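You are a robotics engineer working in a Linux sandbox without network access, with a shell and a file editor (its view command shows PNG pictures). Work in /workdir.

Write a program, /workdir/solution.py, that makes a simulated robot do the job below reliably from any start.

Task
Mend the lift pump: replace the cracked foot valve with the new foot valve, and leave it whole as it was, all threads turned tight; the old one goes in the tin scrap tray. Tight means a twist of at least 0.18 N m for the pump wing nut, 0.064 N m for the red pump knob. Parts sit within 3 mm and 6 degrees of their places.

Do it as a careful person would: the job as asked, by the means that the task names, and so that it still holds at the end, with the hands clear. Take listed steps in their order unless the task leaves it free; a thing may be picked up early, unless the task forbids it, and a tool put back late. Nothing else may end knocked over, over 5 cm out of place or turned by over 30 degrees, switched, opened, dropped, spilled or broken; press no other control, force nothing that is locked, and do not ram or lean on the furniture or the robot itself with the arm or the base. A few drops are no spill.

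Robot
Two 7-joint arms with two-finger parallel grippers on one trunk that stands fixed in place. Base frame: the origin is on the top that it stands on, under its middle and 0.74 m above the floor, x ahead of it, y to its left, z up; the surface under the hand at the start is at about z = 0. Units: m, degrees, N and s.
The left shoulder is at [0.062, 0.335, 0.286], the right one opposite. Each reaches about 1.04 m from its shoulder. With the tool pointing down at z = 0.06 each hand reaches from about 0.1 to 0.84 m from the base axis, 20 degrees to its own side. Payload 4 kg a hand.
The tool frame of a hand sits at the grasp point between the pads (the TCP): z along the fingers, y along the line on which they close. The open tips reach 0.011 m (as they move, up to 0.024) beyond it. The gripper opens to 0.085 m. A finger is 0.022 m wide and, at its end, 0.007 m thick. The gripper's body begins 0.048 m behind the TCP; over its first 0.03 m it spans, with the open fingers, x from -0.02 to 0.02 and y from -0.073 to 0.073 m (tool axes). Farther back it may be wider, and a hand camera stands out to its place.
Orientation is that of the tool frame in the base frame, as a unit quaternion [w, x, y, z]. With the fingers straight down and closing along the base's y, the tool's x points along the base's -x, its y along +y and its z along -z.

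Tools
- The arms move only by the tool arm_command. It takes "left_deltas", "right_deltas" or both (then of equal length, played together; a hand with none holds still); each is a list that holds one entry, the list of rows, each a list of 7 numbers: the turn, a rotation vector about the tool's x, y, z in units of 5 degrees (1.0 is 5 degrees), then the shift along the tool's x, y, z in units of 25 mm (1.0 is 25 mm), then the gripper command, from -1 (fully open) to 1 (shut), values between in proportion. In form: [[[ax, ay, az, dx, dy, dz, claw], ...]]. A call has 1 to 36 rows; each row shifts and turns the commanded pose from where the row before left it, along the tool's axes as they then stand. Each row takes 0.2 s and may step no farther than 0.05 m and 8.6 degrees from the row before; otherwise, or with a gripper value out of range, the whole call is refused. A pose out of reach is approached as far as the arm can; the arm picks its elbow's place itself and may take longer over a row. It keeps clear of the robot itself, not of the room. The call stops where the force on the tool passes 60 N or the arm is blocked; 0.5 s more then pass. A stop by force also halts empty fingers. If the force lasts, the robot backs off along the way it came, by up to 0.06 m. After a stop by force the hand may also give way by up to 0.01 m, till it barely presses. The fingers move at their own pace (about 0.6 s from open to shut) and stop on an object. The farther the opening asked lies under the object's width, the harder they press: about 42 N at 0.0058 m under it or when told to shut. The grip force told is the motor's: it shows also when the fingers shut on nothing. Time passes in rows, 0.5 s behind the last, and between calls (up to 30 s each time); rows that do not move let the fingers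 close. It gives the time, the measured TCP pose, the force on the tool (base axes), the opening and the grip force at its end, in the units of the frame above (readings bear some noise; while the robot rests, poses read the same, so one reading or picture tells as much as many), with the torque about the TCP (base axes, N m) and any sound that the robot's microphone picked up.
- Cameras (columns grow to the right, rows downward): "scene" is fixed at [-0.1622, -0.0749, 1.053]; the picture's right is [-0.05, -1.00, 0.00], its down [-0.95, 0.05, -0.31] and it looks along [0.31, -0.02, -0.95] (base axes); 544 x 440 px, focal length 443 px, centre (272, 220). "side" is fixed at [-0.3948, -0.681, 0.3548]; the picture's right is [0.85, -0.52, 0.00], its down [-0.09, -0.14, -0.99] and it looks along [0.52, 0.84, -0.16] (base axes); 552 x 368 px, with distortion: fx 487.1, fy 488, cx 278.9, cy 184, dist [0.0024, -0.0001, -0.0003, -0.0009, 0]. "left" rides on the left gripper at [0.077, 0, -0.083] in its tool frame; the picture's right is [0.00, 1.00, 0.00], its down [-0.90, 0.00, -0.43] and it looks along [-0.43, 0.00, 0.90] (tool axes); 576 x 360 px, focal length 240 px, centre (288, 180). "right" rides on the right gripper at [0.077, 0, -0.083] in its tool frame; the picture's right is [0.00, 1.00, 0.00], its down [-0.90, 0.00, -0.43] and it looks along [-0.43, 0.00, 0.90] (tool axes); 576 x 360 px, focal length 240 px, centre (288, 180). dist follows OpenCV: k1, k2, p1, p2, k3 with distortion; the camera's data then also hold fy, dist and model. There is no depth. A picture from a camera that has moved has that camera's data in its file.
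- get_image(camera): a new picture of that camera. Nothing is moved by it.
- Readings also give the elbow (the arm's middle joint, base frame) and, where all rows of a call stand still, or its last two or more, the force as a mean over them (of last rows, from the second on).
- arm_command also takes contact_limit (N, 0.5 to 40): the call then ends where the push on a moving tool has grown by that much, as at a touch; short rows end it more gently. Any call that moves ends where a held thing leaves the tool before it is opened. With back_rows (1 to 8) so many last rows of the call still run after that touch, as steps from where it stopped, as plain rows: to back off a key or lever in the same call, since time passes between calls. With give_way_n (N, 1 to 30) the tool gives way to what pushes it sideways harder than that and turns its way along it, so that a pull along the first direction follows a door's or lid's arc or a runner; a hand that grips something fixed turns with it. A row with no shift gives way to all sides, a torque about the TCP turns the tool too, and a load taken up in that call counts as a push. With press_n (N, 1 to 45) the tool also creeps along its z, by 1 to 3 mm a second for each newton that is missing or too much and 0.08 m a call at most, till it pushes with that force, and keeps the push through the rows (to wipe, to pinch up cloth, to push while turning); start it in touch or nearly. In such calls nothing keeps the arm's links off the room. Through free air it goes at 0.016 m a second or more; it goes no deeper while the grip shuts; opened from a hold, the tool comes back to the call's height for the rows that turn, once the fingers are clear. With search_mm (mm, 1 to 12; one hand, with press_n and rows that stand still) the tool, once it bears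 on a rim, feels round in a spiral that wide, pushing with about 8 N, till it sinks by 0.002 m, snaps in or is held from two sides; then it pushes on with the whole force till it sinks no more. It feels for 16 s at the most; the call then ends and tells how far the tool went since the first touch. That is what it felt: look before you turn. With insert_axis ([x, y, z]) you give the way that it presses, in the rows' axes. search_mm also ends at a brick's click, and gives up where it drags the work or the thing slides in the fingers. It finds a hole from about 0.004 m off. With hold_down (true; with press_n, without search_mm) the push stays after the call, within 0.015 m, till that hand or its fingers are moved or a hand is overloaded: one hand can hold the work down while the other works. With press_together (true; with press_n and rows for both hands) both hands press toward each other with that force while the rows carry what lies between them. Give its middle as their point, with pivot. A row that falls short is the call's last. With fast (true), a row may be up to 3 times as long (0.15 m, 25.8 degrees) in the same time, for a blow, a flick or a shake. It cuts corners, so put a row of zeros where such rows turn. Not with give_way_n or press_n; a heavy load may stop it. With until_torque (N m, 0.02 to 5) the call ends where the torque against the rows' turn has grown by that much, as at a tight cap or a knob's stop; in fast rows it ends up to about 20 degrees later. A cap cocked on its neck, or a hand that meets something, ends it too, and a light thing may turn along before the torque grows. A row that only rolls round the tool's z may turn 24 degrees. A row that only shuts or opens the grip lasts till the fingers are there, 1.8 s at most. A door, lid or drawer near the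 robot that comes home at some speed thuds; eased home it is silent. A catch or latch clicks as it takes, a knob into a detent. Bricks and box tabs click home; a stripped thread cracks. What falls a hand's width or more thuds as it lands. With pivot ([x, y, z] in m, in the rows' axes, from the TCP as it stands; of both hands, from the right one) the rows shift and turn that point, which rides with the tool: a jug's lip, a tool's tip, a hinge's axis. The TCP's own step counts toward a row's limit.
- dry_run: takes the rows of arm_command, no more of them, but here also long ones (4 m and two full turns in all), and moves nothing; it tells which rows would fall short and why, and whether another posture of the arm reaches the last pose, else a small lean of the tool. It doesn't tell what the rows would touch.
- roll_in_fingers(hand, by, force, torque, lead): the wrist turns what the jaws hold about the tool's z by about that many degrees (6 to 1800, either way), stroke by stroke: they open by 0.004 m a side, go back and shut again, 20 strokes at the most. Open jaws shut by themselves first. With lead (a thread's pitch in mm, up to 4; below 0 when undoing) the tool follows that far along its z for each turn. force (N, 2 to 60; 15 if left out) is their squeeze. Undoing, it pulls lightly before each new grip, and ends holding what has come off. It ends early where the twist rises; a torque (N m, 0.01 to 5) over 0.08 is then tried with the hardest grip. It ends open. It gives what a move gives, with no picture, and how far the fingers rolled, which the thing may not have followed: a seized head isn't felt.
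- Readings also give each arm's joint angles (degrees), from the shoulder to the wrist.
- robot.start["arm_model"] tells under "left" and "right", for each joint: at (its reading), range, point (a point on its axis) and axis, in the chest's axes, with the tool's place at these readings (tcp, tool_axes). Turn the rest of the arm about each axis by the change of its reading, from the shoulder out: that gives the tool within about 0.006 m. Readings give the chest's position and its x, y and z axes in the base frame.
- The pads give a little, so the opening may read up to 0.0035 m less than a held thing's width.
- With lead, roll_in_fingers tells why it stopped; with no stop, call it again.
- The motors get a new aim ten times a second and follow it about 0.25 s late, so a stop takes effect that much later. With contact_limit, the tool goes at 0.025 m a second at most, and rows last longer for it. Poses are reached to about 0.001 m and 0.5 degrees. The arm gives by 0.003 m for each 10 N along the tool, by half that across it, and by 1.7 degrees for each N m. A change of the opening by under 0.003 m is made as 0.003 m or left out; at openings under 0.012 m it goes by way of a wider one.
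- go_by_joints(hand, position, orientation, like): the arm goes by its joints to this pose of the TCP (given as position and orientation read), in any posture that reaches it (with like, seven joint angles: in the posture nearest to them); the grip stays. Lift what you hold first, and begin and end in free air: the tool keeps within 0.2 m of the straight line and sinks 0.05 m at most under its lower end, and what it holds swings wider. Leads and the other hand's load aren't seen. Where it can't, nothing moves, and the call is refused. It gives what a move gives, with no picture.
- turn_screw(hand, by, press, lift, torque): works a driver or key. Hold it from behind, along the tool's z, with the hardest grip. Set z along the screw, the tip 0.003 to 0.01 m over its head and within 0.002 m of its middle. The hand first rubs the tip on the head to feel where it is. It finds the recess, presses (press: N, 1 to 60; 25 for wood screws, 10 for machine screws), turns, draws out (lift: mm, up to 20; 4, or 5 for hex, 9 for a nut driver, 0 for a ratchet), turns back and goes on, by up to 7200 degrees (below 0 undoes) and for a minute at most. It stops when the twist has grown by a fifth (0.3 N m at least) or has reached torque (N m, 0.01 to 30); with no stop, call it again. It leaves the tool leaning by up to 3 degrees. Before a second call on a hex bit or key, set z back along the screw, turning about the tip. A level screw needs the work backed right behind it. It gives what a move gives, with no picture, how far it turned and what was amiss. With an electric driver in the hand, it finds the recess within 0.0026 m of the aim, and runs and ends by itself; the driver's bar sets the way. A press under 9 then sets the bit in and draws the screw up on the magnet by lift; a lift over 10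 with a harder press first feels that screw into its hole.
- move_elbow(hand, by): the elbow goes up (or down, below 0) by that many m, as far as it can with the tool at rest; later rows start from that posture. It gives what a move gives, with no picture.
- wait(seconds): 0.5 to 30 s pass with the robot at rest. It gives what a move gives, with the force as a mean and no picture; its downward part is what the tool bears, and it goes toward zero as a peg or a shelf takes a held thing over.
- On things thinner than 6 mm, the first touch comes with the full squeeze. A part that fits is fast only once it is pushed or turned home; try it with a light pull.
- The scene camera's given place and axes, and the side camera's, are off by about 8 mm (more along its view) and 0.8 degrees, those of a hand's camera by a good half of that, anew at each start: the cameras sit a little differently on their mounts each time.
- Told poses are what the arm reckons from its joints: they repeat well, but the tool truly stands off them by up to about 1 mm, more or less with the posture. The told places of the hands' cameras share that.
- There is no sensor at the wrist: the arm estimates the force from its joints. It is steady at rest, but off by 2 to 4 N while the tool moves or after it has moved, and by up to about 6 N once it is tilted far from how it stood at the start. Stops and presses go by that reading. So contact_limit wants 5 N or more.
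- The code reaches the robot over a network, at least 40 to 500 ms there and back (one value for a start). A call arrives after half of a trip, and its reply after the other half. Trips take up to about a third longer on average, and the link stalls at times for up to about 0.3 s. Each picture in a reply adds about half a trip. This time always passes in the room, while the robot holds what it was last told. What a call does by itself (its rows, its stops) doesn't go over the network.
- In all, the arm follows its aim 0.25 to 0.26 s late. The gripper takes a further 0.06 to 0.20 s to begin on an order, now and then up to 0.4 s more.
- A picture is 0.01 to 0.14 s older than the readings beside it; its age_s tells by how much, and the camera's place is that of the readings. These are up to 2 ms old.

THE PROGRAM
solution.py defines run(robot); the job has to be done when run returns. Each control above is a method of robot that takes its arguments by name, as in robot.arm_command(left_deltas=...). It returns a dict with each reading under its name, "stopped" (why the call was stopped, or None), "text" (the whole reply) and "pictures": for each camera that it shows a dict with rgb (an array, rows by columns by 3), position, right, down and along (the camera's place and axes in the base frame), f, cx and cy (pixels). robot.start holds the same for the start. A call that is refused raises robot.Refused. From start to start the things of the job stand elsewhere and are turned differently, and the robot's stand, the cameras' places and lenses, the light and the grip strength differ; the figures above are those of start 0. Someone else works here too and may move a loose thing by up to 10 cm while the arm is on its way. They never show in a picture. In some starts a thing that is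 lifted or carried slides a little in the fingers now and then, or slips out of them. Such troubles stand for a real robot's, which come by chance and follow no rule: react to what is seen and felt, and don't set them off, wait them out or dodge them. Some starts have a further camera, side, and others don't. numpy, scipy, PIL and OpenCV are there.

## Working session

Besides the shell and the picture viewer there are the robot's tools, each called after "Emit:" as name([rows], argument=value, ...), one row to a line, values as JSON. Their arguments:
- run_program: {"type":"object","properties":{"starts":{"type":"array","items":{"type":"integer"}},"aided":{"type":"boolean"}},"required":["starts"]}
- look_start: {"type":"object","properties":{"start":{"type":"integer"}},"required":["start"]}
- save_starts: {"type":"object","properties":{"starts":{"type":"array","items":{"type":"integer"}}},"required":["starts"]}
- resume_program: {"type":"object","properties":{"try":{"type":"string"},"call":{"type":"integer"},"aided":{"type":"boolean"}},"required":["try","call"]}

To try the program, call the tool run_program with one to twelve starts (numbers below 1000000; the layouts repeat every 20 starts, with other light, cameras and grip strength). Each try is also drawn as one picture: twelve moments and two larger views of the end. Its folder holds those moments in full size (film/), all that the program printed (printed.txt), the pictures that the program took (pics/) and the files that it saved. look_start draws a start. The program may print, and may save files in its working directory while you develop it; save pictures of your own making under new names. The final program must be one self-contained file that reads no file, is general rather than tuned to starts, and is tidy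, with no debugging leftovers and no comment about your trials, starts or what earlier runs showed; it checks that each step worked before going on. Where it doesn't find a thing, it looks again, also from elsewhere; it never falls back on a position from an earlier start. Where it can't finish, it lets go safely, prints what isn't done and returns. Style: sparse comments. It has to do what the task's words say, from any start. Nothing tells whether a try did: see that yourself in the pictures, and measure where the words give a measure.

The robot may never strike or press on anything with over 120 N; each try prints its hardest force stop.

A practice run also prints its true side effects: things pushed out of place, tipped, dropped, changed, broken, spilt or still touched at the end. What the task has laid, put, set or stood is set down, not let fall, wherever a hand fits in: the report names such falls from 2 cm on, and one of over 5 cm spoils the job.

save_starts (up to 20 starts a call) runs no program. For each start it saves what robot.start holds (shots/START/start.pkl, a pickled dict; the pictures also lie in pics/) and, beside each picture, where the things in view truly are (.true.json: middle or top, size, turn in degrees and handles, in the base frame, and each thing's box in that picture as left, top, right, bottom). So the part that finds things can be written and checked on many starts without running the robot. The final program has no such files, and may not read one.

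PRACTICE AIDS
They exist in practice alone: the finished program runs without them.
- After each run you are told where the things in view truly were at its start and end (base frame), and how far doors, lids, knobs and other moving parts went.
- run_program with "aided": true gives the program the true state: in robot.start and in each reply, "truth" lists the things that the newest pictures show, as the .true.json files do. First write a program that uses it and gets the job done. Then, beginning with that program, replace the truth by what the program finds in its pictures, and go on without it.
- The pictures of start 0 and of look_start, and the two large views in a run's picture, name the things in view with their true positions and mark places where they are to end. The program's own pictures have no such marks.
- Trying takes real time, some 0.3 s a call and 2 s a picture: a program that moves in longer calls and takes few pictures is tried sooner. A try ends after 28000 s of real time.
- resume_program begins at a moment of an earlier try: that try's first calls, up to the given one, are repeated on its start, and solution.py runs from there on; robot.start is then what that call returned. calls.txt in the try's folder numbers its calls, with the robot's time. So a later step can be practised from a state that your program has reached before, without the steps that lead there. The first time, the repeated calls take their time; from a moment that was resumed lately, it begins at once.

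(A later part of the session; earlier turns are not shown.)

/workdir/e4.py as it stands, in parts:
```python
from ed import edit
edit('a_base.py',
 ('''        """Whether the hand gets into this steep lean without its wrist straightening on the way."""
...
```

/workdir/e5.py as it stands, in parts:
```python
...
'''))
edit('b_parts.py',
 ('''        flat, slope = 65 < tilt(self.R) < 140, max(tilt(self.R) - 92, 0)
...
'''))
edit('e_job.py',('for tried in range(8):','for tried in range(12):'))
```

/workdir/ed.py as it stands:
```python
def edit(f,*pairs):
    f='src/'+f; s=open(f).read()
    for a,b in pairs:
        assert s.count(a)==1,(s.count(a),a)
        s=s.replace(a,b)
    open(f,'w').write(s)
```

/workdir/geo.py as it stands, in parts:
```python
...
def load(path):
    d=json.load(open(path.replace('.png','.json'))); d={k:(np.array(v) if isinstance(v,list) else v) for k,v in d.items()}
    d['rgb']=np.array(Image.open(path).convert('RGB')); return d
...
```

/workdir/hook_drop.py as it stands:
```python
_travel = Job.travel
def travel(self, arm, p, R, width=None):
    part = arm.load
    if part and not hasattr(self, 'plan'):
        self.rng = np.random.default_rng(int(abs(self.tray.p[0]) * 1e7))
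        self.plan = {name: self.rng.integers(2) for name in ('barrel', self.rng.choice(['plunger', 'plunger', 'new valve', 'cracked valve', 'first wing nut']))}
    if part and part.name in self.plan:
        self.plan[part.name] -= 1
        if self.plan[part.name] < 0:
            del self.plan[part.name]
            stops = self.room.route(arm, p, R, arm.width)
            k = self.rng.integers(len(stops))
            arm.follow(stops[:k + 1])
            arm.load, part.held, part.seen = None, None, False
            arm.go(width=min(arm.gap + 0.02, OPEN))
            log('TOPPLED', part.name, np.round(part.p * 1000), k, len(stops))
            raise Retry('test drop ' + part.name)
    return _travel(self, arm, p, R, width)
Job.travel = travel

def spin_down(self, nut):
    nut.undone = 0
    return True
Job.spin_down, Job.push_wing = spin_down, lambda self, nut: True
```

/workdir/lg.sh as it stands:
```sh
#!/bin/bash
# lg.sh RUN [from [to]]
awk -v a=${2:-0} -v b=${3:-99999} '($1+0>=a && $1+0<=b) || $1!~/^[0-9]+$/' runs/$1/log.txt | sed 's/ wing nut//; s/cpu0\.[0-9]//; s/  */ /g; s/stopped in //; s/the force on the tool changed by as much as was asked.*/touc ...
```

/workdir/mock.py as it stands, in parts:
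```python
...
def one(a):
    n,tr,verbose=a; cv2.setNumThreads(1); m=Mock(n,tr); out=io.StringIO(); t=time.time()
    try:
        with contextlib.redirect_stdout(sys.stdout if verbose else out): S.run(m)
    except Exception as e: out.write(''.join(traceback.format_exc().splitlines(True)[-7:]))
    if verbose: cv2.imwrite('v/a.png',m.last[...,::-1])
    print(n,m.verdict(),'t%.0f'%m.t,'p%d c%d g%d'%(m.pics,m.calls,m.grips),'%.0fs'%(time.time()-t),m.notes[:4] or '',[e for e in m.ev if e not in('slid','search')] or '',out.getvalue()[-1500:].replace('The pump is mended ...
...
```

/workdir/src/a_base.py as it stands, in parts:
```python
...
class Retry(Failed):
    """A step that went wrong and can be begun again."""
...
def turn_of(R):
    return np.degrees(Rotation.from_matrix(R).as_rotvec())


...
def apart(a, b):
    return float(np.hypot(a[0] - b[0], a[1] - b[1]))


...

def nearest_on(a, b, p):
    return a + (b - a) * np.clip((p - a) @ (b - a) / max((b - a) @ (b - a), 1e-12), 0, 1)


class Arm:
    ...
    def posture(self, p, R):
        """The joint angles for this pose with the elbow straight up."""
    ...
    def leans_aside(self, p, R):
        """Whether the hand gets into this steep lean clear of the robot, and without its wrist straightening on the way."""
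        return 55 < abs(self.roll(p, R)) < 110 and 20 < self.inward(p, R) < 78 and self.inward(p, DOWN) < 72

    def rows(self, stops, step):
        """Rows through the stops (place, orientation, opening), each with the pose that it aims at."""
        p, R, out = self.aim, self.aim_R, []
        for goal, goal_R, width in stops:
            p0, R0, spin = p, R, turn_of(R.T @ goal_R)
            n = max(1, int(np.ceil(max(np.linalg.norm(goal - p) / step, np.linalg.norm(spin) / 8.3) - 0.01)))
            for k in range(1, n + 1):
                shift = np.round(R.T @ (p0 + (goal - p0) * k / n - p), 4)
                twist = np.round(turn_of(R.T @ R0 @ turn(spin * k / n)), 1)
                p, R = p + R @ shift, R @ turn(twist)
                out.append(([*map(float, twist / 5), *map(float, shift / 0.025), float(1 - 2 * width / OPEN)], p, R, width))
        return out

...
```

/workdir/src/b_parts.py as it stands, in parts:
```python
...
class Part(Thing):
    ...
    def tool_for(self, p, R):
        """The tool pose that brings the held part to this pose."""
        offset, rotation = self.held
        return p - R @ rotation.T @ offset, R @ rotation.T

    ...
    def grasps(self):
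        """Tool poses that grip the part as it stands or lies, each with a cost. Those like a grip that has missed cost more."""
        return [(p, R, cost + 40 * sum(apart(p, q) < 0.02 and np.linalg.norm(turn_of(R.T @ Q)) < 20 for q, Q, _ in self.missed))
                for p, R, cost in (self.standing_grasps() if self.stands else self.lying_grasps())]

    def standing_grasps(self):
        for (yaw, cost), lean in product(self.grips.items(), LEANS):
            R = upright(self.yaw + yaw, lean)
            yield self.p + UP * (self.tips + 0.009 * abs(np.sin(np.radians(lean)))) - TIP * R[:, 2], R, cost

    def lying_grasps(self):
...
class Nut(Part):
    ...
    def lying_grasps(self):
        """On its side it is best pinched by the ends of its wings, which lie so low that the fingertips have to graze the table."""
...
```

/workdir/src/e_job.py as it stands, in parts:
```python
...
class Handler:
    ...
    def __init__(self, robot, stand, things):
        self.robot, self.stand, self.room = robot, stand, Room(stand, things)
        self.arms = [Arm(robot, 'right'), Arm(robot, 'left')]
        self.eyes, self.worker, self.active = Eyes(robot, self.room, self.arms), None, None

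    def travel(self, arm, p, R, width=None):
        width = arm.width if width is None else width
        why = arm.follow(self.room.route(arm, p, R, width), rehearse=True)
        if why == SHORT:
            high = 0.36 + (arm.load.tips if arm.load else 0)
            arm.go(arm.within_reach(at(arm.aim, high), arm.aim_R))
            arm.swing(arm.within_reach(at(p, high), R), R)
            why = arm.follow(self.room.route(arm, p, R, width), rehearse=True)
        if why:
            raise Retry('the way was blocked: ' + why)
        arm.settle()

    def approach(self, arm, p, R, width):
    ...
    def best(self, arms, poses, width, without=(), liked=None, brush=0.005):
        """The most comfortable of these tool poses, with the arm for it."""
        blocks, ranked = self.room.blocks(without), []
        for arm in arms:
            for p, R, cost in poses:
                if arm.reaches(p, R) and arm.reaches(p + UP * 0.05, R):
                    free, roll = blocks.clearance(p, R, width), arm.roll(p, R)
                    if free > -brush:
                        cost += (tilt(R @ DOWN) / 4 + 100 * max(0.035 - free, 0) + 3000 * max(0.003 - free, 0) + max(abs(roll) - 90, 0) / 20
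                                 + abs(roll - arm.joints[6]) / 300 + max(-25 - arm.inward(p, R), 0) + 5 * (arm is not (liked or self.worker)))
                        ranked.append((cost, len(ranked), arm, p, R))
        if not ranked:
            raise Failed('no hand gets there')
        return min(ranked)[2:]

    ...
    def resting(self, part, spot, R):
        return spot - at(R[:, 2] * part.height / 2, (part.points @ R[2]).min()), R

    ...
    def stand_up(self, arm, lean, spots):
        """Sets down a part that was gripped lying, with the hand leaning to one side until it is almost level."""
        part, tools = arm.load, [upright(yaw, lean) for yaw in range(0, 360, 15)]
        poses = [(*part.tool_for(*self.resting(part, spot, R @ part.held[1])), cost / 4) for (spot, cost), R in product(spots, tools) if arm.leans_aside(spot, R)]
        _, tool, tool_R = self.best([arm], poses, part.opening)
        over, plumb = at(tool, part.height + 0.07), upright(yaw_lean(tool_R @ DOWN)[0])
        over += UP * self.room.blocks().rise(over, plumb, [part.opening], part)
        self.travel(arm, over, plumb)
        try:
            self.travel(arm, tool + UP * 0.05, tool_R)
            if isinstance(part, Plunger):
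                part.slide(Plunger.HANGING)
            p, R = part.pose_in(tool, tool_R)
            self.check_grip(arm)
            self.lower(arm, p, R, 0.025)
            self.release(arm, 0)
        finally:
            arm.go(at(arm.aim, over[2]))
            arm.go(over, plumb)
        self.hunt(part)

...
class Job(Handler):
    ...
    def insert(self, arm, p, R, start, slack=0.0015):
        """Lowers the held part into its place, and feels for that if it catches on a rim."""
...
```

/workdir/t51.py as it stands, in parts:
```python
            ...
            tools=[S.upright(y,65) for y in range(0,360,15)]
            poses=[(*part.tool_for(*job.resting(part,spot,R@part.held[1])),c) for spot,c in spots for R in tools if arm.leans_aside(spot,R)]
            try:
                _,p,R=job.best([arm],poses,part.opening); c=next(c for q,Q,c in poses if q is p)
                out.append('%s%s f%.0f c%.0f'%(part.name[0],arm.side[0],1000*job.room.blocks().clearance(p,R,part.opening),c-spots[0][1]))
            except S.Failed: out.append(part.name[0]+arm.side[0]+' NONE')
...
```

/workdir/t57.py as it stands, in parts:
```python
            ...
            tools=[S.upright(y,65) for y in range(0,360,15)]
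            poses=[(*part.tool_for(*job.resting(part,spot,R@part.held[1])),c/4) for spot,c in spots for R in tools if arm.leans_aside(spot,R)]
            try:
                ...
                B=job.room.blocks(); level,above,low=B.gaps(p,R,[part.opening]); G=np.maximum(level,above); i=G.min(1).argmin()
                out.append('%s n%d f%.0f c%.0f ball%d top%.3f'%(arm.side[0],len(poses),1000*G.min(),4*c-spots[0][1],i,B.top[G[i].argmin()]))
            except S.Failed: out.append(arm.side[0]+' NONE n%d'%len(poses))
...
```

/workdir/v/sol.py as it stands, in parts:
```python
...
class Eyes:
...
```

```bash
cd /workdir && export OMP_NUM_THREADS=1 OPENBLAS_NUM_THREADS=1 && cat > /tmp/e.py <<'EOF'
import sys; sys.path.insert(0,'/workdir')
from ed import edit
edit('a_base.py',
 ("""    def rows(self, stops, step):
""","""    def strain(self, p, R):
        \"\"\"In a steep lean, a joint nears its limit and the elbow swings out and down unless that is about half bent.\"\"\"
        return max(abs(self.posture(p, R)[3] - 85) - 15, 0)

    def rows(self, stops, step):
"""))
edit('e_job.py',
 ("        poses = [(*part.tool_for(*self.resting(part, spot, R @ part.held[1])), cost / 4) for (spot, cost), R in product(spots, tools) if arm.leans_aside(spot, R)]\n",
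  "        poses = [(*part.tool_for(*self.resting(part, spot, R @ part.held[1])), cost / 4 + arm.strain(spot, R))\n                 for (spot, cost), R in product(spots, tools) if arm.leans_aside(spot, R)]\n"),
 ("        self.eyes, self.worker, self.active = Eyes(robot, self.room, self.arms), None, None\n",
  "        self.eyes, self.worker, self.active, self.barred = Eyes(robot, self.room, self.arms), None, None, []\n"),
 ("""        if why:
            raise Retry('the way was blocked: ' + why)
""","""        if why:
            self.barred.append((p, R))
            raise Retry('the way was blocked: ' + why)
"""),
 ("""                        ranked.append((cost, len(ranked), arm, p, R))
""","""                        ranked.append((cost + 40 * likeness(p, R, self.barred, 0.08), len(ranked), arm, p, R))
"""))
edit('b_parts.py',
 ("""        return [(p, R, cost + 40 * sum(apart(p, q) < 0.02 and np.linalg.norm(turn_of(R.T @ Q)) < 20 for q, Q, _ in self.missed))
                for p, R, cost in (self.standing_grasps() if self.stands else self.lying_grasps())]
""","""        return [(p, R, cost + 40 * likeness(p, R, self.missed, 0.02)) for p, R, cost in (self.standing_grasps() if self.stands else self.lying_grasps())]
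"""))
edit('a_base.py',
 ("""def nearest_on(a, b, p):
""","""def likeness(p, R, poses, reach):
    \"\"\"How many of these poses are much like this one.\"\"\"
    return sum(apart(p, q) < reach and np.linalg.norm(turn_of(R.T @ Q)) < 20 for q, Q, *_ in poses)


def nearest_on(a, b, p):
"""))
EOF
python3 /tmp/e.py && python3 build.py final
sed -i 's/),c) for spot,c in spots for R in tools/),c\/4+arm.strain(spot,R)) for spot,c in spots for R in tools/; s/c%.0f.%(part.name\[0\]/j%.0f'"'"'%(part.name[0]/; s/c-spots\[0\]\[1\]))/arm.posture(p,R)[3]))/' t51.py
sed -i 's/),c\/4) for spot,c/),c\/4+arm.strain(spot,R)) for spot,c/; s/4\*c-spots\[0\]\[1\]/arm.posture(p,R)[3]/' t57.py
(python3 t51.py > /tmp/a.txt & python3 t57.py > /tmp/b.txt; wait); cat /tmp/a.txt /tmp/b.txt
```

```text
0 bl f8 j76 | br f11 j90 | pl f68 j101 | pr f37 j93 | fl f6 j79 | fr f3 j88
1 br f14 j106 | bl f11 j96 | pr f22 j86 | pl f56 j99 | fr f-4 j80 | fl f4 j82
2 br f4 j80 | bl f4 j82 | pr f22 j87 | pl f32 j104 | fr f3 j88 | fl f6 j90
3 bl f8 j88 | br f16 j89 | pl f53 j86 | pr f43 j89 | fl f10 j72 | fr f-0 j99
4 br f12 j87 | bl f5 j96 | pr f44 j98 | pl f62 j100 | fr f1 j88 | fl f5 j99
5 br f4 j100 | bl f2 j81 | pr f3 j102 | pl f29 j104 | fr f-2 j76 | fl NONE
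6 br f32 j96 | bl f11 j96 | pr f44 j102 | pl f55 j87 | fr f19 j91 | fl f4 j99
7 bl f9 j75 | br f13 j76 | pl f26 j81 | pr f33 j92 | fl f8 j101 | fr f21 j94
8 br f35 j99 | bl f5 j92 | pr f51 j103 | pl f22 j99 | fr f8 j87 | fl f11 j64
9 br f10 j89 | bl f4 j94 | pr f5 j96 | pl f36 j97 | fr f10 j103 | fl f4 j66
10 br f11 j87 | bl f10 j89 | pr f10 j88 | pl f55 j88 | fr f11 j52 | fl f-5 j95
11 br f4 j75 | bl f5 j83 | pr f30 j97 | pl f36 j107 | fr f3 j68 | fl f-3 j67
12 br f10 j97 | bl f12 j98 | pr f35 j99 | pl f55 j102 | fr f-0 j90 | fl f4 j100
13 br f4 j109 | bl f2 j92 | pr f26 j98 | pl f22 j106 | fr f11 j41 | fl f4 j92
14 br f14 j100 | bl f16 j81 | pr f42 j104 | pl f36 j100 | fr f3 j104 | fl f6 j91
15 br f7 j99 | bl f7 j102 | pr f23 j95 | pl f42 j104 | fr f4 j108 | fl f-2 j94
16 br f33 j102 | bl f4 j75 | pr f32 j99 | pl f27 j104 | fr f-3 j84 | fl f-0 j99
17 br f40 j94 | bl f16 j75 | pr f43 j100 | pl f28 j93 | fr f8 j99 | fl f14 j94
18 br f0 j75 | bl f10 j91 | pr f43 j99 | pl f32 j105 | fr f-5 j87 | fl f5 j89
19 br f33 j97 | bl f4 j97 | pr f48 j103 | pl f55 j87 | fr f19 j95 | fl f5 j75
0 l n462 f20 c99 ball2 top0.024 | r n515 f17 c86 ball11 top0.015
1 r n493 f2 c100 ball2 top0.066 | l n525 f10 c85 ball11 top0.033
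2 r n520 f3 c72 ball13 top0.142 | l n514 f10 c80 ball2 top0.142
3 l n512 f39 c95 ball17 top0.015 | r n568 f43 c93 ball4 top0.066
4 r n508 f39 c98 ball0 top0.142 | l n529 f20 c73 ball17 top0.015
5 r n505 f4 c109 ball1 top0.033 | l n533 f13 c103 ball0 top0.210
6 r n509 f36 c82 ball0 top0.153 | l n541 f37 c77 ball8 top0.033
7 l n527 f8 c101 ball11 top0.033 | r n535 f15 c88 ball1 top0.015
8 r n525 f28 c92 ball8 top0.015 | l n560 f36 c84 ball0 top0.750
9 r n518 f7 c78 ball13 top0.142 | l n556 f20 c81 ball11 top0.033
10 r n462 f-2 c96 ball16 top0.022 | l n497 f5 c101 ball1 top0.022
11 r n483 f19 c129 ball2 top0.033 | l n468 f0 c100 ball14 top0.004
12 r n479 f7 c78 ball13 top0.142 | l n558 f23 c76 ball11 top0.033
13 r n514 f8 c107 ball0 top0.210 | l n493 f0 c69 ball16 top0.015
14 r n447 f32 c70 ball2 top0.024 | l n505 f29 c77 ball2 top0.015
15 r n500 f16 c96 ball2 top0.033 | l n538 f9 c79 ball0 top0.750
16 r n544 f15 c96 ball0 top0.210 | l n591 f4 c86 ball8 top0.033
17 r n464 f8 c101 ball3 top0.066 | l n551 f27 c82 ball8 top0.033
18 r n519 f3 c98 ball2 top0.066 | l n545 f6 c96 ball11 top0.033
19 r n504 f22 c100 ball2 top0.022 | l n537 f27 c91 ball17 top0.015
```

```bash
cd /workdir && python3 build.py dev hook_drop.py
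```

```text
(no output)
```

Emit:
run_program(starts=[5,11,13,1,10,15,18,2], aided=true)

```text
start 5: the program ran to its end; ended at 657 s after 379 calls; force stops 0; side effects: none; picture: runs/058_start5/film.png
truly, at the start (base frame, m): new foot valve middle [0.063, -0.11, 0.011], turned -47.0 degrees; pump barrel middle [0.19, 0.005, 0.075], turned -90.0 degrees; pump plunger middle [0.21, 0.005, 0.119], turned -90.0 degrees; white rod guide middle [0.21, 0.005, 0.123], turned -90.0 degrees; pump cover middle [0.21, 0.005, 0.142], turned -90.0 degrees; pump wing nut middle [0.21, 0.061, 0.153], turned -90.0 degrees; pump wing nut middle [0.21, -0.051, 0.153], turned -90.0 degrees; red pump knob middle [0.21, 0.005, 0.195], turned -90.0 degrees; tin scrap tray top [0.16, 0.197, 0.004], turned -58.0 degrees; leaflet middle [0.505, 0.006, 0.133], turned -97.0 degrees; tin scrap tray middle [0.16, 0.197, 0.012], turned -58.0 degrees
truly, at the end (base frame, m): new foot valve middle [0.211, 0.005, 0.041], turned 91.0 degrees; pump barrel middle [0.191, 0.006, 0.075], turned -92.0 degrees; pump plunger middle [0.211, 0.006, 0.119], turned -90.0 degrees; white rod guide middle [0.21, 0.005, 0.123], turned -90.0 degrees; pump cover middle [0.21, 0.005, 0.142], turned -90.0 degrees; pump wing nut middle [0.21, 0.061, 0.159], turned -135.0 degrees; pump wing nut middle [0.21, -0.051, 0.159], turned -109.0 degrees; red pump knob middle [0.211, 0.006, 0.195], turned -90.0 degrees; cracked foot valve middle [0.169, 0.203, 0.015], turned -151.0 degrees; tin scrap tray top [0.16, 0.197, 0.004], turned -58.0 degrees
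Trying again: test drop first wing nut
Trying again: test drop barrel
Trying again: the first wing nut slipped out
The pump is mended.

start 11: the program ran to its end; ended at 752 s after 473 calls; force stops 0; side effects: none; picture: runs/058_start11/film.png
truly, at the start (base frame, m): new foot valve middle [0.166, -0.283, 0.011], turned 30.0 degrees; pump barrel middle [0.19, 0.005, 0.075], turned -90.0 degrees; pump plunger middle [0.21, 0.005, 0.119], turned -90.0 degrees; white rod guide middle [0.21, 0.005, 0.123], turned -90.0 degrees; pump cover middle [0.21, 0.005, 0.142], turned -90.0 degrees; pump wing nut middle [0.21, 0.061, 0.153], turned -90.0 degrees; pump wing nut middle [0.21, -0.051, 0.153], turned -90.0 degrees; red pump knob middle [0.21, 0.005, 0.195], turned -90.0 degrees; tin scrap tray top [0.259, 0.219, 0.004], turned -95.0 degrees; leaflet middle [0.5, -0.019, 0.133], turned -102.0 degrees; tin scrap tray middle [0.259, 0.219, 0.012], turned -95.0 degrees
truly, at the end (base frame, m): pump barrel middle [0.191, 0.007, 0.075], turned -93.0 degrees; pump plunger middle [0.21, 0.005, 0.119], turned -93.0 degrees; white rod guide middle [0.21, 0.005, 0.123], turned -93.0 degrees; pump cover middle [0.209, 0.004, 0.142], turned -90.0 degrees; pump wing nut middle [0.21, 0.061, 0.159], turned -135.0 degrees; pump wing nut middle [0.21, -0.051, 0.159], turned 46.0 degrees; red pump knob middle [0.209, 0.003, 0.195], turned -82.0 degrees; cracked foot valve middle [0.262, 0.223, 0.015], turned -105.0 degrees; tin scrap tray top [0.259, 0.219, 0.004], turned -95.0 degrees
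Trying again: test drop barrel
Trying again: the fingers missed the barrel
Trying again: the fingers missed the barrel
Trying again: test drop plunger
The pump is mended.

start 13: the program ran to its end; ended at 673 s after 380 calls; force stops 0; side effects: none; picture: runs/058_start13/film.png
truly, at the start (base frame, m): new foot valve middle [0.243, -0.303, 0.011], turned 83.0 degrees; pump barrel middle [0.19, 0.055, 0.075], turned -90.0 degrees; pump plunger middle [0.21, 0.055, 0.119], turned -90.0 degrees; white rod guide middle [0.21, 0.055, 0.123], turned -90.0 degrees; pump cover middle [0.21, 0.055, 0.142], turned -90.0 degrees; pump wing nut middle [0.21, 0.111, 0.153], turned -90.0 degrees; pump wing nut middle [0.21, -0.001, 0.153], turned -90.0 degrees; red pump knob middle [0.21, 0.055, 0.195], turned -90.0 degrees; tin scrap tray top [0.255, 0.273, 0.004], turned -98.0 degrees; leaflet middle [0.512, -0.072, 0.133], turned -84.0 degrees; tin scrap tray middle [0.255, 0.273, 0.012], turned -98.0 degrees
truly, at the end (base frame, m): new foot valve middle [0.211, 0.054, 0.041], turned -144.0 degrees; pump barrel middle [0.191, 0.054, 0.075], turned -89.0 degrees; pump plunger middle [0.21, 0.055, 0.119], turned -90.0 degrees; white rod guide middle [0.21, 0.055, 0.123], turned -90.0 degrees; pump cover middle [0.21, 0.054, 0.142], turned -90.0 degrees; pump wing nut middle [0.21, 0.111, 0.159], turned -110.0 degrees; pump wing nut middle [0.21, -0.001, 0.159], turned -110.0 degrees; red pump knob middle [0.21, 0.055, 0.195], turned -90.0 degrees; cracked foot valve middle [0.256, 0.278, 0.015], turned -90.0 degrees; tin scrap tray top [0.255, 0.273, 0.004], turned -98.0 degrees; leaflet middle [0.512, -0.072, 0.133], turned -84.0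 degrees
Trying again: test drop first wing nut
Trying again: test drop barrel
The pump is mended.

start 1: the program ran to its end; ended at 475 s after 282 calls; force stops 0; side effects: none; picture: runs/058_start1/film.png
truly, at the start (base frame, m): new foot valve middle [0.295, -0.184, 0.011], turned 110.0 degrees; pump barrel middle [0.19, 0.055, 0.075], turned -90.0 degrees; pump plunger middle [0.21, 0.055, 0.119], turned -90.0 degrees; white rod guide middle [0.21, 0.055, 0.123], turned -90.0 degrees; pump cover middle [0.21, 0.055, 0.142], turned -90.0 degrees; pump wing nut middle [0.21, 0.111, 0.153], turned -90.0 degrees; pump wing nut middle [0.21, -0.001, 0.153], turned -90.0 degrees; red pump knob middle [0.21, 0.055, 0.195], turned -90.0 degrees; tin scrap tray top [0.182, 0.245, 0.004], turned -101.0 degrees; leaflet middle [0.532, 0.06, 0.133], turned -105.0 degrees; tin scrap tray middle [0.182, 0.245, 0.012], turned -101.0 degrees
truly, at the end (base frame, m): new foot valve middle [0.21, 0.055, 0.041], turned 149.0 degrees; pump barrel middle [0.191, 0.056, 0.075], turned -89.0 degrees; pump plunger middle [0.21, 0.055, 0.119], turned -89.0 degrees; white rod guide middle [0.21, 0.055, 0.123], turned -90.0 degrees; pump cover middle [0.209, 0.054, 0.142], turned -90.0 degrees; pump wing nut middle [0.21, 0.111, 0.159], turned -136.0 degrees; pump wing nut middle [0.21, -0.001, 0.159], turned -115.0 degrees; red pump knob middle [0.209, 0.053, 0.195], turned -89.0 degrees; cracked foot valve middle [0.188, 0.251, 0.015], turned 150.0 degrees; tin scrap tray top [0.182, 0.245, 0.004], turned -101.0 degrees
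Trying again: test drop barrel
Trying again: test drop plunger
The pump is mended.

start 10: the program ran to its end; ended at 596 s after 336 calls; force stops 0; side effects: none; picture: runs/058_start10/film.png
truly, at the start (base frame, m): new foot valve middle [0.328, -0.032, 0.011], turned 100.0 degrees; pump barrel middle [0.355, 0.11, 0.075], turned -180.0 degrees; pump plunger middle [0.355, 0.09, 0.119], turned 180.0 degrees; white rod guide middle [0.355, 0.09, 0.123], turned 180.0 degrees; pump cover middle [0.355, 0.09, 0.142], turned -180.0 degrees; pump wing nut middle [0.411, 0.09, 0.153], turned -180.0 degrees; pump wing nut middle [0.299, 0.09, 0.153], turned -180.0 degrees; red pump knob middle [0.355, 0.09, 0.195], turned 180.0 degrees; tin scrap tray top [0.563, 0.173, 0.004], turned -161.0 degrees; leaflet middle [0.409, -0.248, 0.133], turned -170.0 degrees
truly, at the end (base frame, m): new foot valve middle [0.356, 0.089, 0.041], turned 102.0 degrees; pump barrel middle [0.355, 0.11, 0.075], turned -179.0 degrees; pump plunger middle [0.356, 0.09, 0.119], turned -173.0 degrees; white rod guide middle [0.355, 0.09, 0.123], turned -154.0 degrees; pump cover middle [0.355, 0.09, 0.142], turned -180.0 degrees; pump wing nut middle [0.411, 0.09, 0.159], turned 138.0 degrees; pump wing nut middle [0.299, 0.09, 0.159], turned 135.0 degrees; red pump knob middle [0.356, 0.09, 0.195], turned -173.0 degrees; cracked foot valve middle [0.562, 0.173, 0.015], turned -180.0 degrees; tin scrap tray top [0.563, 0.173, 0.004], turned -161.0 degrees; leaflet middle [0.409, -0.248, 0.133], turned -170.0 degrees
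Trying again: test drop plunger
Trying again: test drop barrel
The pump is mended.

start 15: the program ran to its end; ended at 590 s after 383 calls; force stops 0; side effects: none; picture: runs/058_start15/film.png
truly, at the start (base frame, m): new foot valve middle [0.095, -0.236, 0.011], turned -130.0 degrees; pump barrel middle [0.24, 0.105, 0.075], turned -90.0 degrees; pump plunger middle [0.26, 0.105, 0.119], turned -90.0 degrees; white rod guide middle [0.26, 0.105, 0.123], turned -90.0 degrees; pump cover middle [0.26, 0.105, 0.142], turned -90.0 degrees; pump wing nut middle [0.26, 0.161, 0.153], turned -90.0 degrees; pump wing nut middle [0.26, 0.049, 0.153], turned -90.0 degrees; red pump knob middle [0.26, 0.105, 0.195], turned -90.0 degrees; tin scrap tray top [0.295, 0.34, 0.004], turned -121.0 degrees; leaflet middle [0.554, 0.13, 0.133], turned -96.0 degrees
truly, at the end (base frame, m): new foot valve middle [0.261, 0.104, 0.041], turned -113.0 degrees; pump barrel middle [0.24, 0.105, 0.075], turned -92.0 degrees; pump plunger middle [0.261, 0.104, 0.119], turned -116.0 degrees; white rod guide middle [0.261, 0.104, 0.123], turned -91.0 degrees; pump cover middle [0.26, 0.104, 0.142], turned -90.0 degrees; pump wing nut middle [0.26, 0.161, 0.159], turned 39.0 degrees; pump wing nut middle [0.26, 0.049, 0.159], turned -111.0 degrees; red pump knob middle [0.261, 0.104, 0.195], turned -116.0 degrees; cracked foot valve middle [0.31, 0.35, 0.016], turned 75.0 degrees; tin scrap tray top [0.295, 0.34, 0.004], turned -121.0 degrees
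Trying again: the barrel slipped out
Trying again: test drop cracked valve
Trying again: the cracked valve is never where it seemed
Trying again: the cracked valve slipped out
Trying again: the plunger slipped out
The pump is mended.

start 18: the program ran to its end; ended at 425 s after 237 calls; force stops 0; side effects: none; picture: runs/058_start18/film.png
truly, at the start (base frame, m): new foot valve middle [0.277, -0.169, 0.011], turned -117.0 degrees; pump barrel middle [0.19, 0.055, 0.075], turned -90.0 degrees; pump plunger middle [0.21, 0.055, 0.119], turned -90.0 degrees; white rod guide middle [0.21, 0.055, 0.123], turned -90.0 degrees; pump cover middle [0.21, 0.055, 0.142], turned -90.0 degrees; pump wing nut middle [0.21, 0.111, 0.153], turned -90.0 degrees; pump wing nut middle [0.21, -0.001, 0.153], turned -90.0 degrees; red pump knob middle [0.21, 0.055, 0.195], turned -90.0 degrees; tin scrap tray top [0.252, 0.253, 0.004], turned -104.0 degrees; leaflet middle [0.541, 0.072, 0.133], turned -102.0 degrees; tin scrap tray middle [0.252, 0.253, 0.012], turned -104.0 degrees
truly, at the end (base frame, m): new foot valve middle [0.363, 0.063, 0.012], turned -22.0 degrees; pump barrel middle [0.397, -0.107, 0.045], turned 138.0 degrees; pump plunger middle [0.376, -0.245, 0.067], turned -151.0 degrees; white rod guide middle [0.377, -0.245, 0.03], turned -151.0 degrees; pump cover middle [0.377, -0.245, 0.049], turned -151.0 degrees; pump wing nut middle [0.33, -0.02, 0.011], turned -138.0 degrees; pump wing nut middle [0.381, 0.06, 0.011], turned -96.0 degrees; red pump knob middle [0.376, -0.245, 0.143], turned -151.0 degrees; cracked foot valve middle [0.255, 0.257, 0.015], turned -105.0 degrees; tin scrap tray top [0.252, 0.253, 0.004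], turned -104.0 degrees; tin scrap tray middle [0.252, 0.253, 0.012], turned -104.0 degrees; leaflet middle [0.545, 0.072, 0.133], turned -101.0 degrees
Trying again: test drop barrel
Trying again: test drop new valve
Stopped, as the new valve is nowhere to be seen. Not done: put in the new valve; put in the barrel; put on the plunger and cover; tighten the first wing nut; tighten the second wing nut; take the hand away.

start 2: the program ran to its end; ended at 661 s after 429 calls; force stops 0; side effects: none; picture: runs/058_start2/film.png
truly, at the start (base frame, m): new foot valve middle [0.287, -0.381, 0.011], turned 31.0 degrees; pump barrel middle [0.19, 0.005, 0.075], turned -90.0 degrees; pump plunger middle [0.21, 0.005, 0.119], turned -90.0 degrees; white rod guide middle [0.21, 0.005, 0.123], turned -90.0 degrees; pump cover middle [0.21, 0.005, 0.142], turned -90.0 degrees; pump wing nut middle [0.21, 0.061, 0.153], turned -90.0 degrees; pump wing nut middle [0.21, -0.051, 0.153], turned -90.0 degrees; red pump knob middle [0.21, 0.005, 0.195], turned -90.0 degrees; tin scrap tray top [0.115, 0.208, 0.004], turned -97.0 degrees; leaflet middle [0.529, -0.124, 0.133], turned -94.0 degrees
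truly, at the end (base frame, m): new foot valve middle [0.21, 0.005, 0.041], turned 114.0 degrees; pump barrel middle [0.19, 0.004, 0.075], turned -90.0 degrees; pump plunger middle [0.211, 0.005, 0.119], turned -90.0 degrees; white rod guide middle [0.211, 0.005, 0.123], turned -90.0 degrees; pump cover middle [0.21, 0.005, 0.142], turned -90.0 degrees; pump wing nut middle [0.21, 0.061, 0.159], turned 47.0 degrees; pump wing nut middle [0.21, -0.051, 0.159], turned -130.0 degrees; red pump knob middle [0.211, 0.005, 0.195], turned -90.0 degrees; cracked foot valve middle [0.12, 0.206, 0.015], turned 120.0 degrees; tin scrap tray top [0.115, 0.208, 0.004], turned -97.0 degrees; leaflet middle [0.542, -0.128, 0.133], turned -95.0 degrees
Trying again: test drop new valve
Trying again: test drop barrel
Trying again: the barrel slipped out
The pump is mended.
```

```bash
cd /workdir && cat > t60.py <<'EOF'
import pickle,sys,glob,numpy as np
for f in sorted(glob.glob('runs/*/shots.pkl')):
    if f<'runs/'+sys.argv[1]: continue
    try: S=pickle.load(open(f,'rb'))
    except Exception as e: continue
    last=0; out=[]
    for s in S:
        T={o['name']:o for o in s.get('truth') or []}
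        k,p=T.get('red pump knob'),T.get('pump plunger')
        if k and p and p.get('tilt',0)<5 and 'yaw' in k:
            d=(k['yaw']-p['yaw']+180)%360-180
            if abs(d-last)>1.5: out.append('%d %s %.0f'%(s['n'],s['tag'][:18],d)); last=d
    if out: print(f,out)
EOF
python3 t60.py 020; W=200 ./lg.sh 058_start11 | grep -E "plunger|close|cover|stop" | tail -50
```

```text
runs/038_start203/shots.pkl ['381 examine second win 36']
runs/058_start11/shots.pkl ['471 examine second win 11']
85 159s examine 1.0 plunger [ 377.2 -340.8 0. ] y-165 t0 ERR [ 1.2 -1.8 0. ] dy0.5 (true y-165 t0) | r g65.2 F[ 0 -1 -1] 
98 184s recover | r g82.8 F[ 2 -2 -1] 
123 223s stop: row 1 (right): touch
152 265s stop: row 1 (right): touch
168 285s stop: row 1 (right): touch
184 303s stop: row 1 (right): touch
196 320s recover | r g72.0 F[ 0 -3 -1] 
217 352s recover | r g72.0 F[ 1 -1 0] 
243 393s stop: row 1 (right): touch
273 438s stop: row 1 (right): touch
319 524s stop: row 1 (right): touch
322 527s == step 8 close
325 534s match 0.95 of 1 plunger
325 534s examine 1.0 plunger [ 377. -340.2 0. ] y-165 t0 ERR [ 1. -1.2 0. ] dy0.1 (true y-165 t0) | r g65.6 F[0 1 0] 
328 539s grip plunger [ 377. -340.2 0. ] y-165 t0 ERR [ 1. -1.2 0. ] dy0.1 (true y-165 t0) | r g38.0 F[ 0 -1 2] 
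329 540s pull 1.0 plunger [ 376.9 -339.6 9.4] y-164 t0 ERR [ 0.7 -0.5 9.4] dy0.5 (true y-165 t0) | r g38.0 F[ 0 0 -7] 
332 545s TOPPLED plunger [210. 6. 140.] 13 14
335 550s recover | r g70.4 F[ 2 1 -2] 
338 552s match 0.26 of 6 plunger
338 552s match 0.85 of 1 plunger
347 563s match 0.24 of 7 plunger
347 563s match 0.23 of 7 plunger
347 563s match 0.89 of 3 plunger
347 563s match 0.89 of 1 plunger
347 563s match 0.69 of 3 plunger
347 563s study 1.0 plunger [210.7 4.9 52. ] y-90 t0 ERR [ 0.7 -0.1 0. ] dy0.0 (true y-90 t0) | r g85.2 F[ 0 0 -2] cpu8.9
347 563s hunt plunger [210.7 4.9 52. ] y-90 t0 ERR [ 0.7 -0.1 0. ] dy0.0 (true y-90 t0) | r g85.2 F[ 0 0 -2] cpu9.9
350 578s match 0.92 of 1 plunger
350 578s examine 1.0 plunger [211. 4.7 52. ] y-90 t0 ERR [ 1. -0.3 0. ] dy-0.0 (true y-90 t0) | r g65.2 F[2 0 0] 
353 583s grip plunger [211. 4.7 52. ] y-90 t0 ERR [ 1. -0.3 0. ] dy-0.0 (true y-90 t0) | r g38.0 F[2 0 0] 
354 584s pull 1.0 plunger [210.5 3. 59.4] y-90 t0 ERR [ 0.5 -1.6 7.4] dy0.0 (true y-90 t0) | r g38.0 F[ 1 -1 -3] 
358 587s match 0.89 of 1 plunger
358 587s check_grip plunger [211.7 5.1 138.9] y-90 t1 ERR [ 1.2 -0.7 -0.1] dy0.2 (true y-90 t1) | r g38.0 F[ 1 0 -6] 
360 590s lower -0.0051 plunger [211.2 4.4 79.9] y-90 t0 ERR [ 0.3 -1.6 -59.1] dy-0.1 (true y-90 t1) | r g38.0 F[ 2 -1 -2] 
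360 590s insert 1.0 plunger [211.2 4.4 79.9] y-90 t0 ERR [ 0.3 -1.6 -59.1] dy-0.1 (true y-90 t1) | r g38.0 F[ 2 -1 -2] 
361 590s match 0.89 of 4 plunger
361 590s cover_is_down 1.0 plunger [211.2 4.4 79.9] y-90 t0 ERR [ 1.3 -0.6 -1.1] dy-0.1 (true y-90 t1) | r g38.0 F[ 2 -1 -2] 
363 593s lower -0.0009 plunger [212.1 5.7 51.2] y-90 t0 ERR [ 1.9 0.7 -29.8] dy-0.1 (true y-90 t1) | r g37.6 F[ 0 -1 8] 
365 596s release plunger [212.1 5.7 52. ] y-90 t0 ERR [ 2.1 0.7 -29. ] dy-0.1 (true y-90 t1) | r g65.2 F[ 1 -1 -1] 
366 596s match 0.92 of 1 plunger
366 596s examine 1.0 plunger [211.6 5.4 52. ] y-90 t0 ERR [ 1.6 -0.6 0. ] dy-0.3 (true y-90 t0) | r g65.2 F[ 1 -1 -1] 
369 602s stop: row 1 (right): touch
370 603s press_cover 1.0 first [331.9 5.2 0. ] y-61 t0 ERR [15.9 -3.8 -2. ] dy-41.5 (true y-19 t43) | r g20.4 F[ 1 -2 -2] 
373 608s stop: row 1 (right): touch
374 609s press_cover 1.0 second [332.3 94.7 0. ] y-45 t0 ERR [ 2.3 -0.3 0. ] dy0.0 (true y-45 t0) | r g20.4 F[ 1 1 -3] 
406 659s stop: row 1 (right): touch
436 698s stop: row 1 (right): touch
456 722s stop: row 1 (right): touch
463 731s stop: row 1 (right): touch
464 739s stop: row 3 (right): it sank and bears again, or is held from two sides
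```

```bash
cd /workdir && W=200 ./lg.sh 058_start18 | tail -50; cat hook_tight.py; cat knob.py knob2.py | head -60
```

```text
141 252s == step 5 scrap
144 260s match 0.78 of 1 cracked valve
144 260s examine 1.0 cracked valve [211.3 55. 30. ] y-89 t0 ERR [ 1.3 -0. 0. ] dy0.6 (true y-90 t0) | r g45.1 F[ 1 -1 -1] 
147 266s grip cracked valve [211.3 55. 30. ] y-89 t0 ERR [ 1.3 -0. 0. ] dy0.6 (true y-90 t0) | r g17.5 F[ 0 1 -1] 
148 267s pull 1.0 cracked valve [211.5 55.4 38.4] y-90 t0 ERR [1.4 0.4 8.4] dy0.4 (true y-90 t0) | r g17.5 F[ 0 1 -1] 
152 272s match 0.74 of 1 cracked valve
152 272s check_grip cracked valve [257.9 258.6 103.1] y-105 t0 ERR [-0.1 0.6 -0.9] dy-0.1 (true y-105 t0) | r g17.5 F[1 1 1] 
152 272s tray 0.97 [255. 257. 0.]
154 276s stop: row 1 (right): touch
154 276s lower -0.0011 cracked valve [254.8 257.7 2.9] y-105 t0 ERR [ -3.1 -0.3 -101.1] dy-0.1 (true y-105 t0) | r g17.5 F[1 0 0] 
156 279s release cracked valve [254.8 257.7 4. ] y-105 t0 ERR [ -3.2 -0.3 -100. ] dy-0.1 (true y-105 t0) | r g44.8 F[ 1 -2 0] 
157 279s match 0.81 of 1 cracked valve
157 279s == step 6 seat new valve
160 284s match 0.59 of 1 new valve
160 284s examine 1.0 new valve [ 278.5 -171.1 0. ] y-41 t0 ERR [ 1.5 -2.1 0. ] dy75.9 (true y-117 t0) | r g44.8 F[1 0 1] 
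163 290s grip new valve [ 278.5 -171.1 0. ] y-41 t0 ERR [ 1.5 -2.1 0. ] dy75.9 (true y-117 t0) | r g17.8 F[ 0 -1 2] 
164 291s pull 1.0 new valve [ 278.3 -171.5 8.9] y-41 t0 ERR [ 1.3 -2.4 8.9] dy76.2 (true y-117 t0) | r g17.8 F[0 0 0] 
167 296s sound: heard: thud
167 296s TOPPLED new valve [209. 55. 145.] 9 11
170 300s recover | r g49.7 F[2 0 0] 
173 303s MOVED? new foot valve [0.277, -0.169, 0.011] -117.0 0 [0.363, 0.063, 0.012] -22.0 112
173 303s match 0.56 of 7 new valve
173 303s match -2.00 of 1 new valve
182 316s match 0.45 of 6 new valve
182 316s match 0.45 of 6 new valve
182 316s match 0.45 of 3 new valve
182 316s match 0.46 of 1 new valve
182 316s study 0.0 new valve [208.8 55.2 145.2] y16 t0 ERR [-154.3 -7.8 144.2] dy37.8 (true y-22 t112) | r g85.1 F[ 2 -1 0] cpu2.4
185 323s match -0.05 of 7 new valve
185 323s match -2.00 of 1 new valve
188 328s match -0.08 of 7 new valve
188 328s match -2.00 of 1 new valve
191 334s match -2.00 of 1 new valve
207 362s match -0.94 of 7 new valve
207 362s match -1.96 of 1 new valve
211 372s match -0.97 of 6 new valve
211 372s match -1.99 of 1 new valve
214 380s match -0.01 of 6 new valve
214 380s match -2.00 of 1 new valve
217 387s match 0.00 of 1 new valve
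220 392s match -2.00 of 1 new valve
223 398s match -1.76 of 7 new valve
223 398s match -2.00 of 1 new valve
226 405s match 0.10 of 7 new valve
226 405s match -2.00 of 1 new valve
229 412s match -1.12 of 5 new valve
229 412s match -1.99 of 1 new valve
229 412s hunt RAISED Failed the new valve is nowhere to be seen
232 416s recover | l g85.1 F[ 0 1 -1] 
235 420s recover | l g85.1 F[ 0 1 -1] 
SHOOT = True
_start = Job.start_thread
def _st(self, nut):
    """start the thread at other angles, so that the wings end up standing in other ways"""
    _start(self, nut)
_push = Job.push_wing
import pickle, sys, glob
for d in sorted(glob.glob('runs/%s*'%sys.argv[1])):
    S=pickle.load(open(d+'/shots.pkl','rb')); last=None; print(d)
    k0=next((i for i,s in enumerate(S) if 'cover_is_down' in s['tag']),0)
    prev=''
    for s in S[k0:]:
        T={o['name']:o for o in s['truth'] if 'centre' in o}
        v=[(n[-6:],T[n]['yaw'],[round(c*1000) for c in T[n]['centre'][:2]]) for n in('pump barrel','red pump knob') if n in T]
        if v!=last and len(v)==2: print('  ',s['n'],prev,'->',s['tag'],v); last=v
        prev=s['tag']
import pickle, sys, glob
for d in sorted(glob.glob('runs/%s*'%sys.argv[1])):
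    S=pickle.load(open(d+'/shots.pkl','rb')); last=None; out=[]; prev=''
    for s in S:
        if 'check_grip plunger' in s['tag']: break
        T={o['name']:o for o in s['truth'] if 'centre' in o}
        v=[(T[n]['yaw']%360,[round(c*1000) for c in T[n]['centre'][:2]]) for n in('pump plunger','red pump knob') if n in T]
        if v!=last and len(v)==2: out.append((s['n'],s['tag'][:14],v)); last=v
    print(d,out)
```

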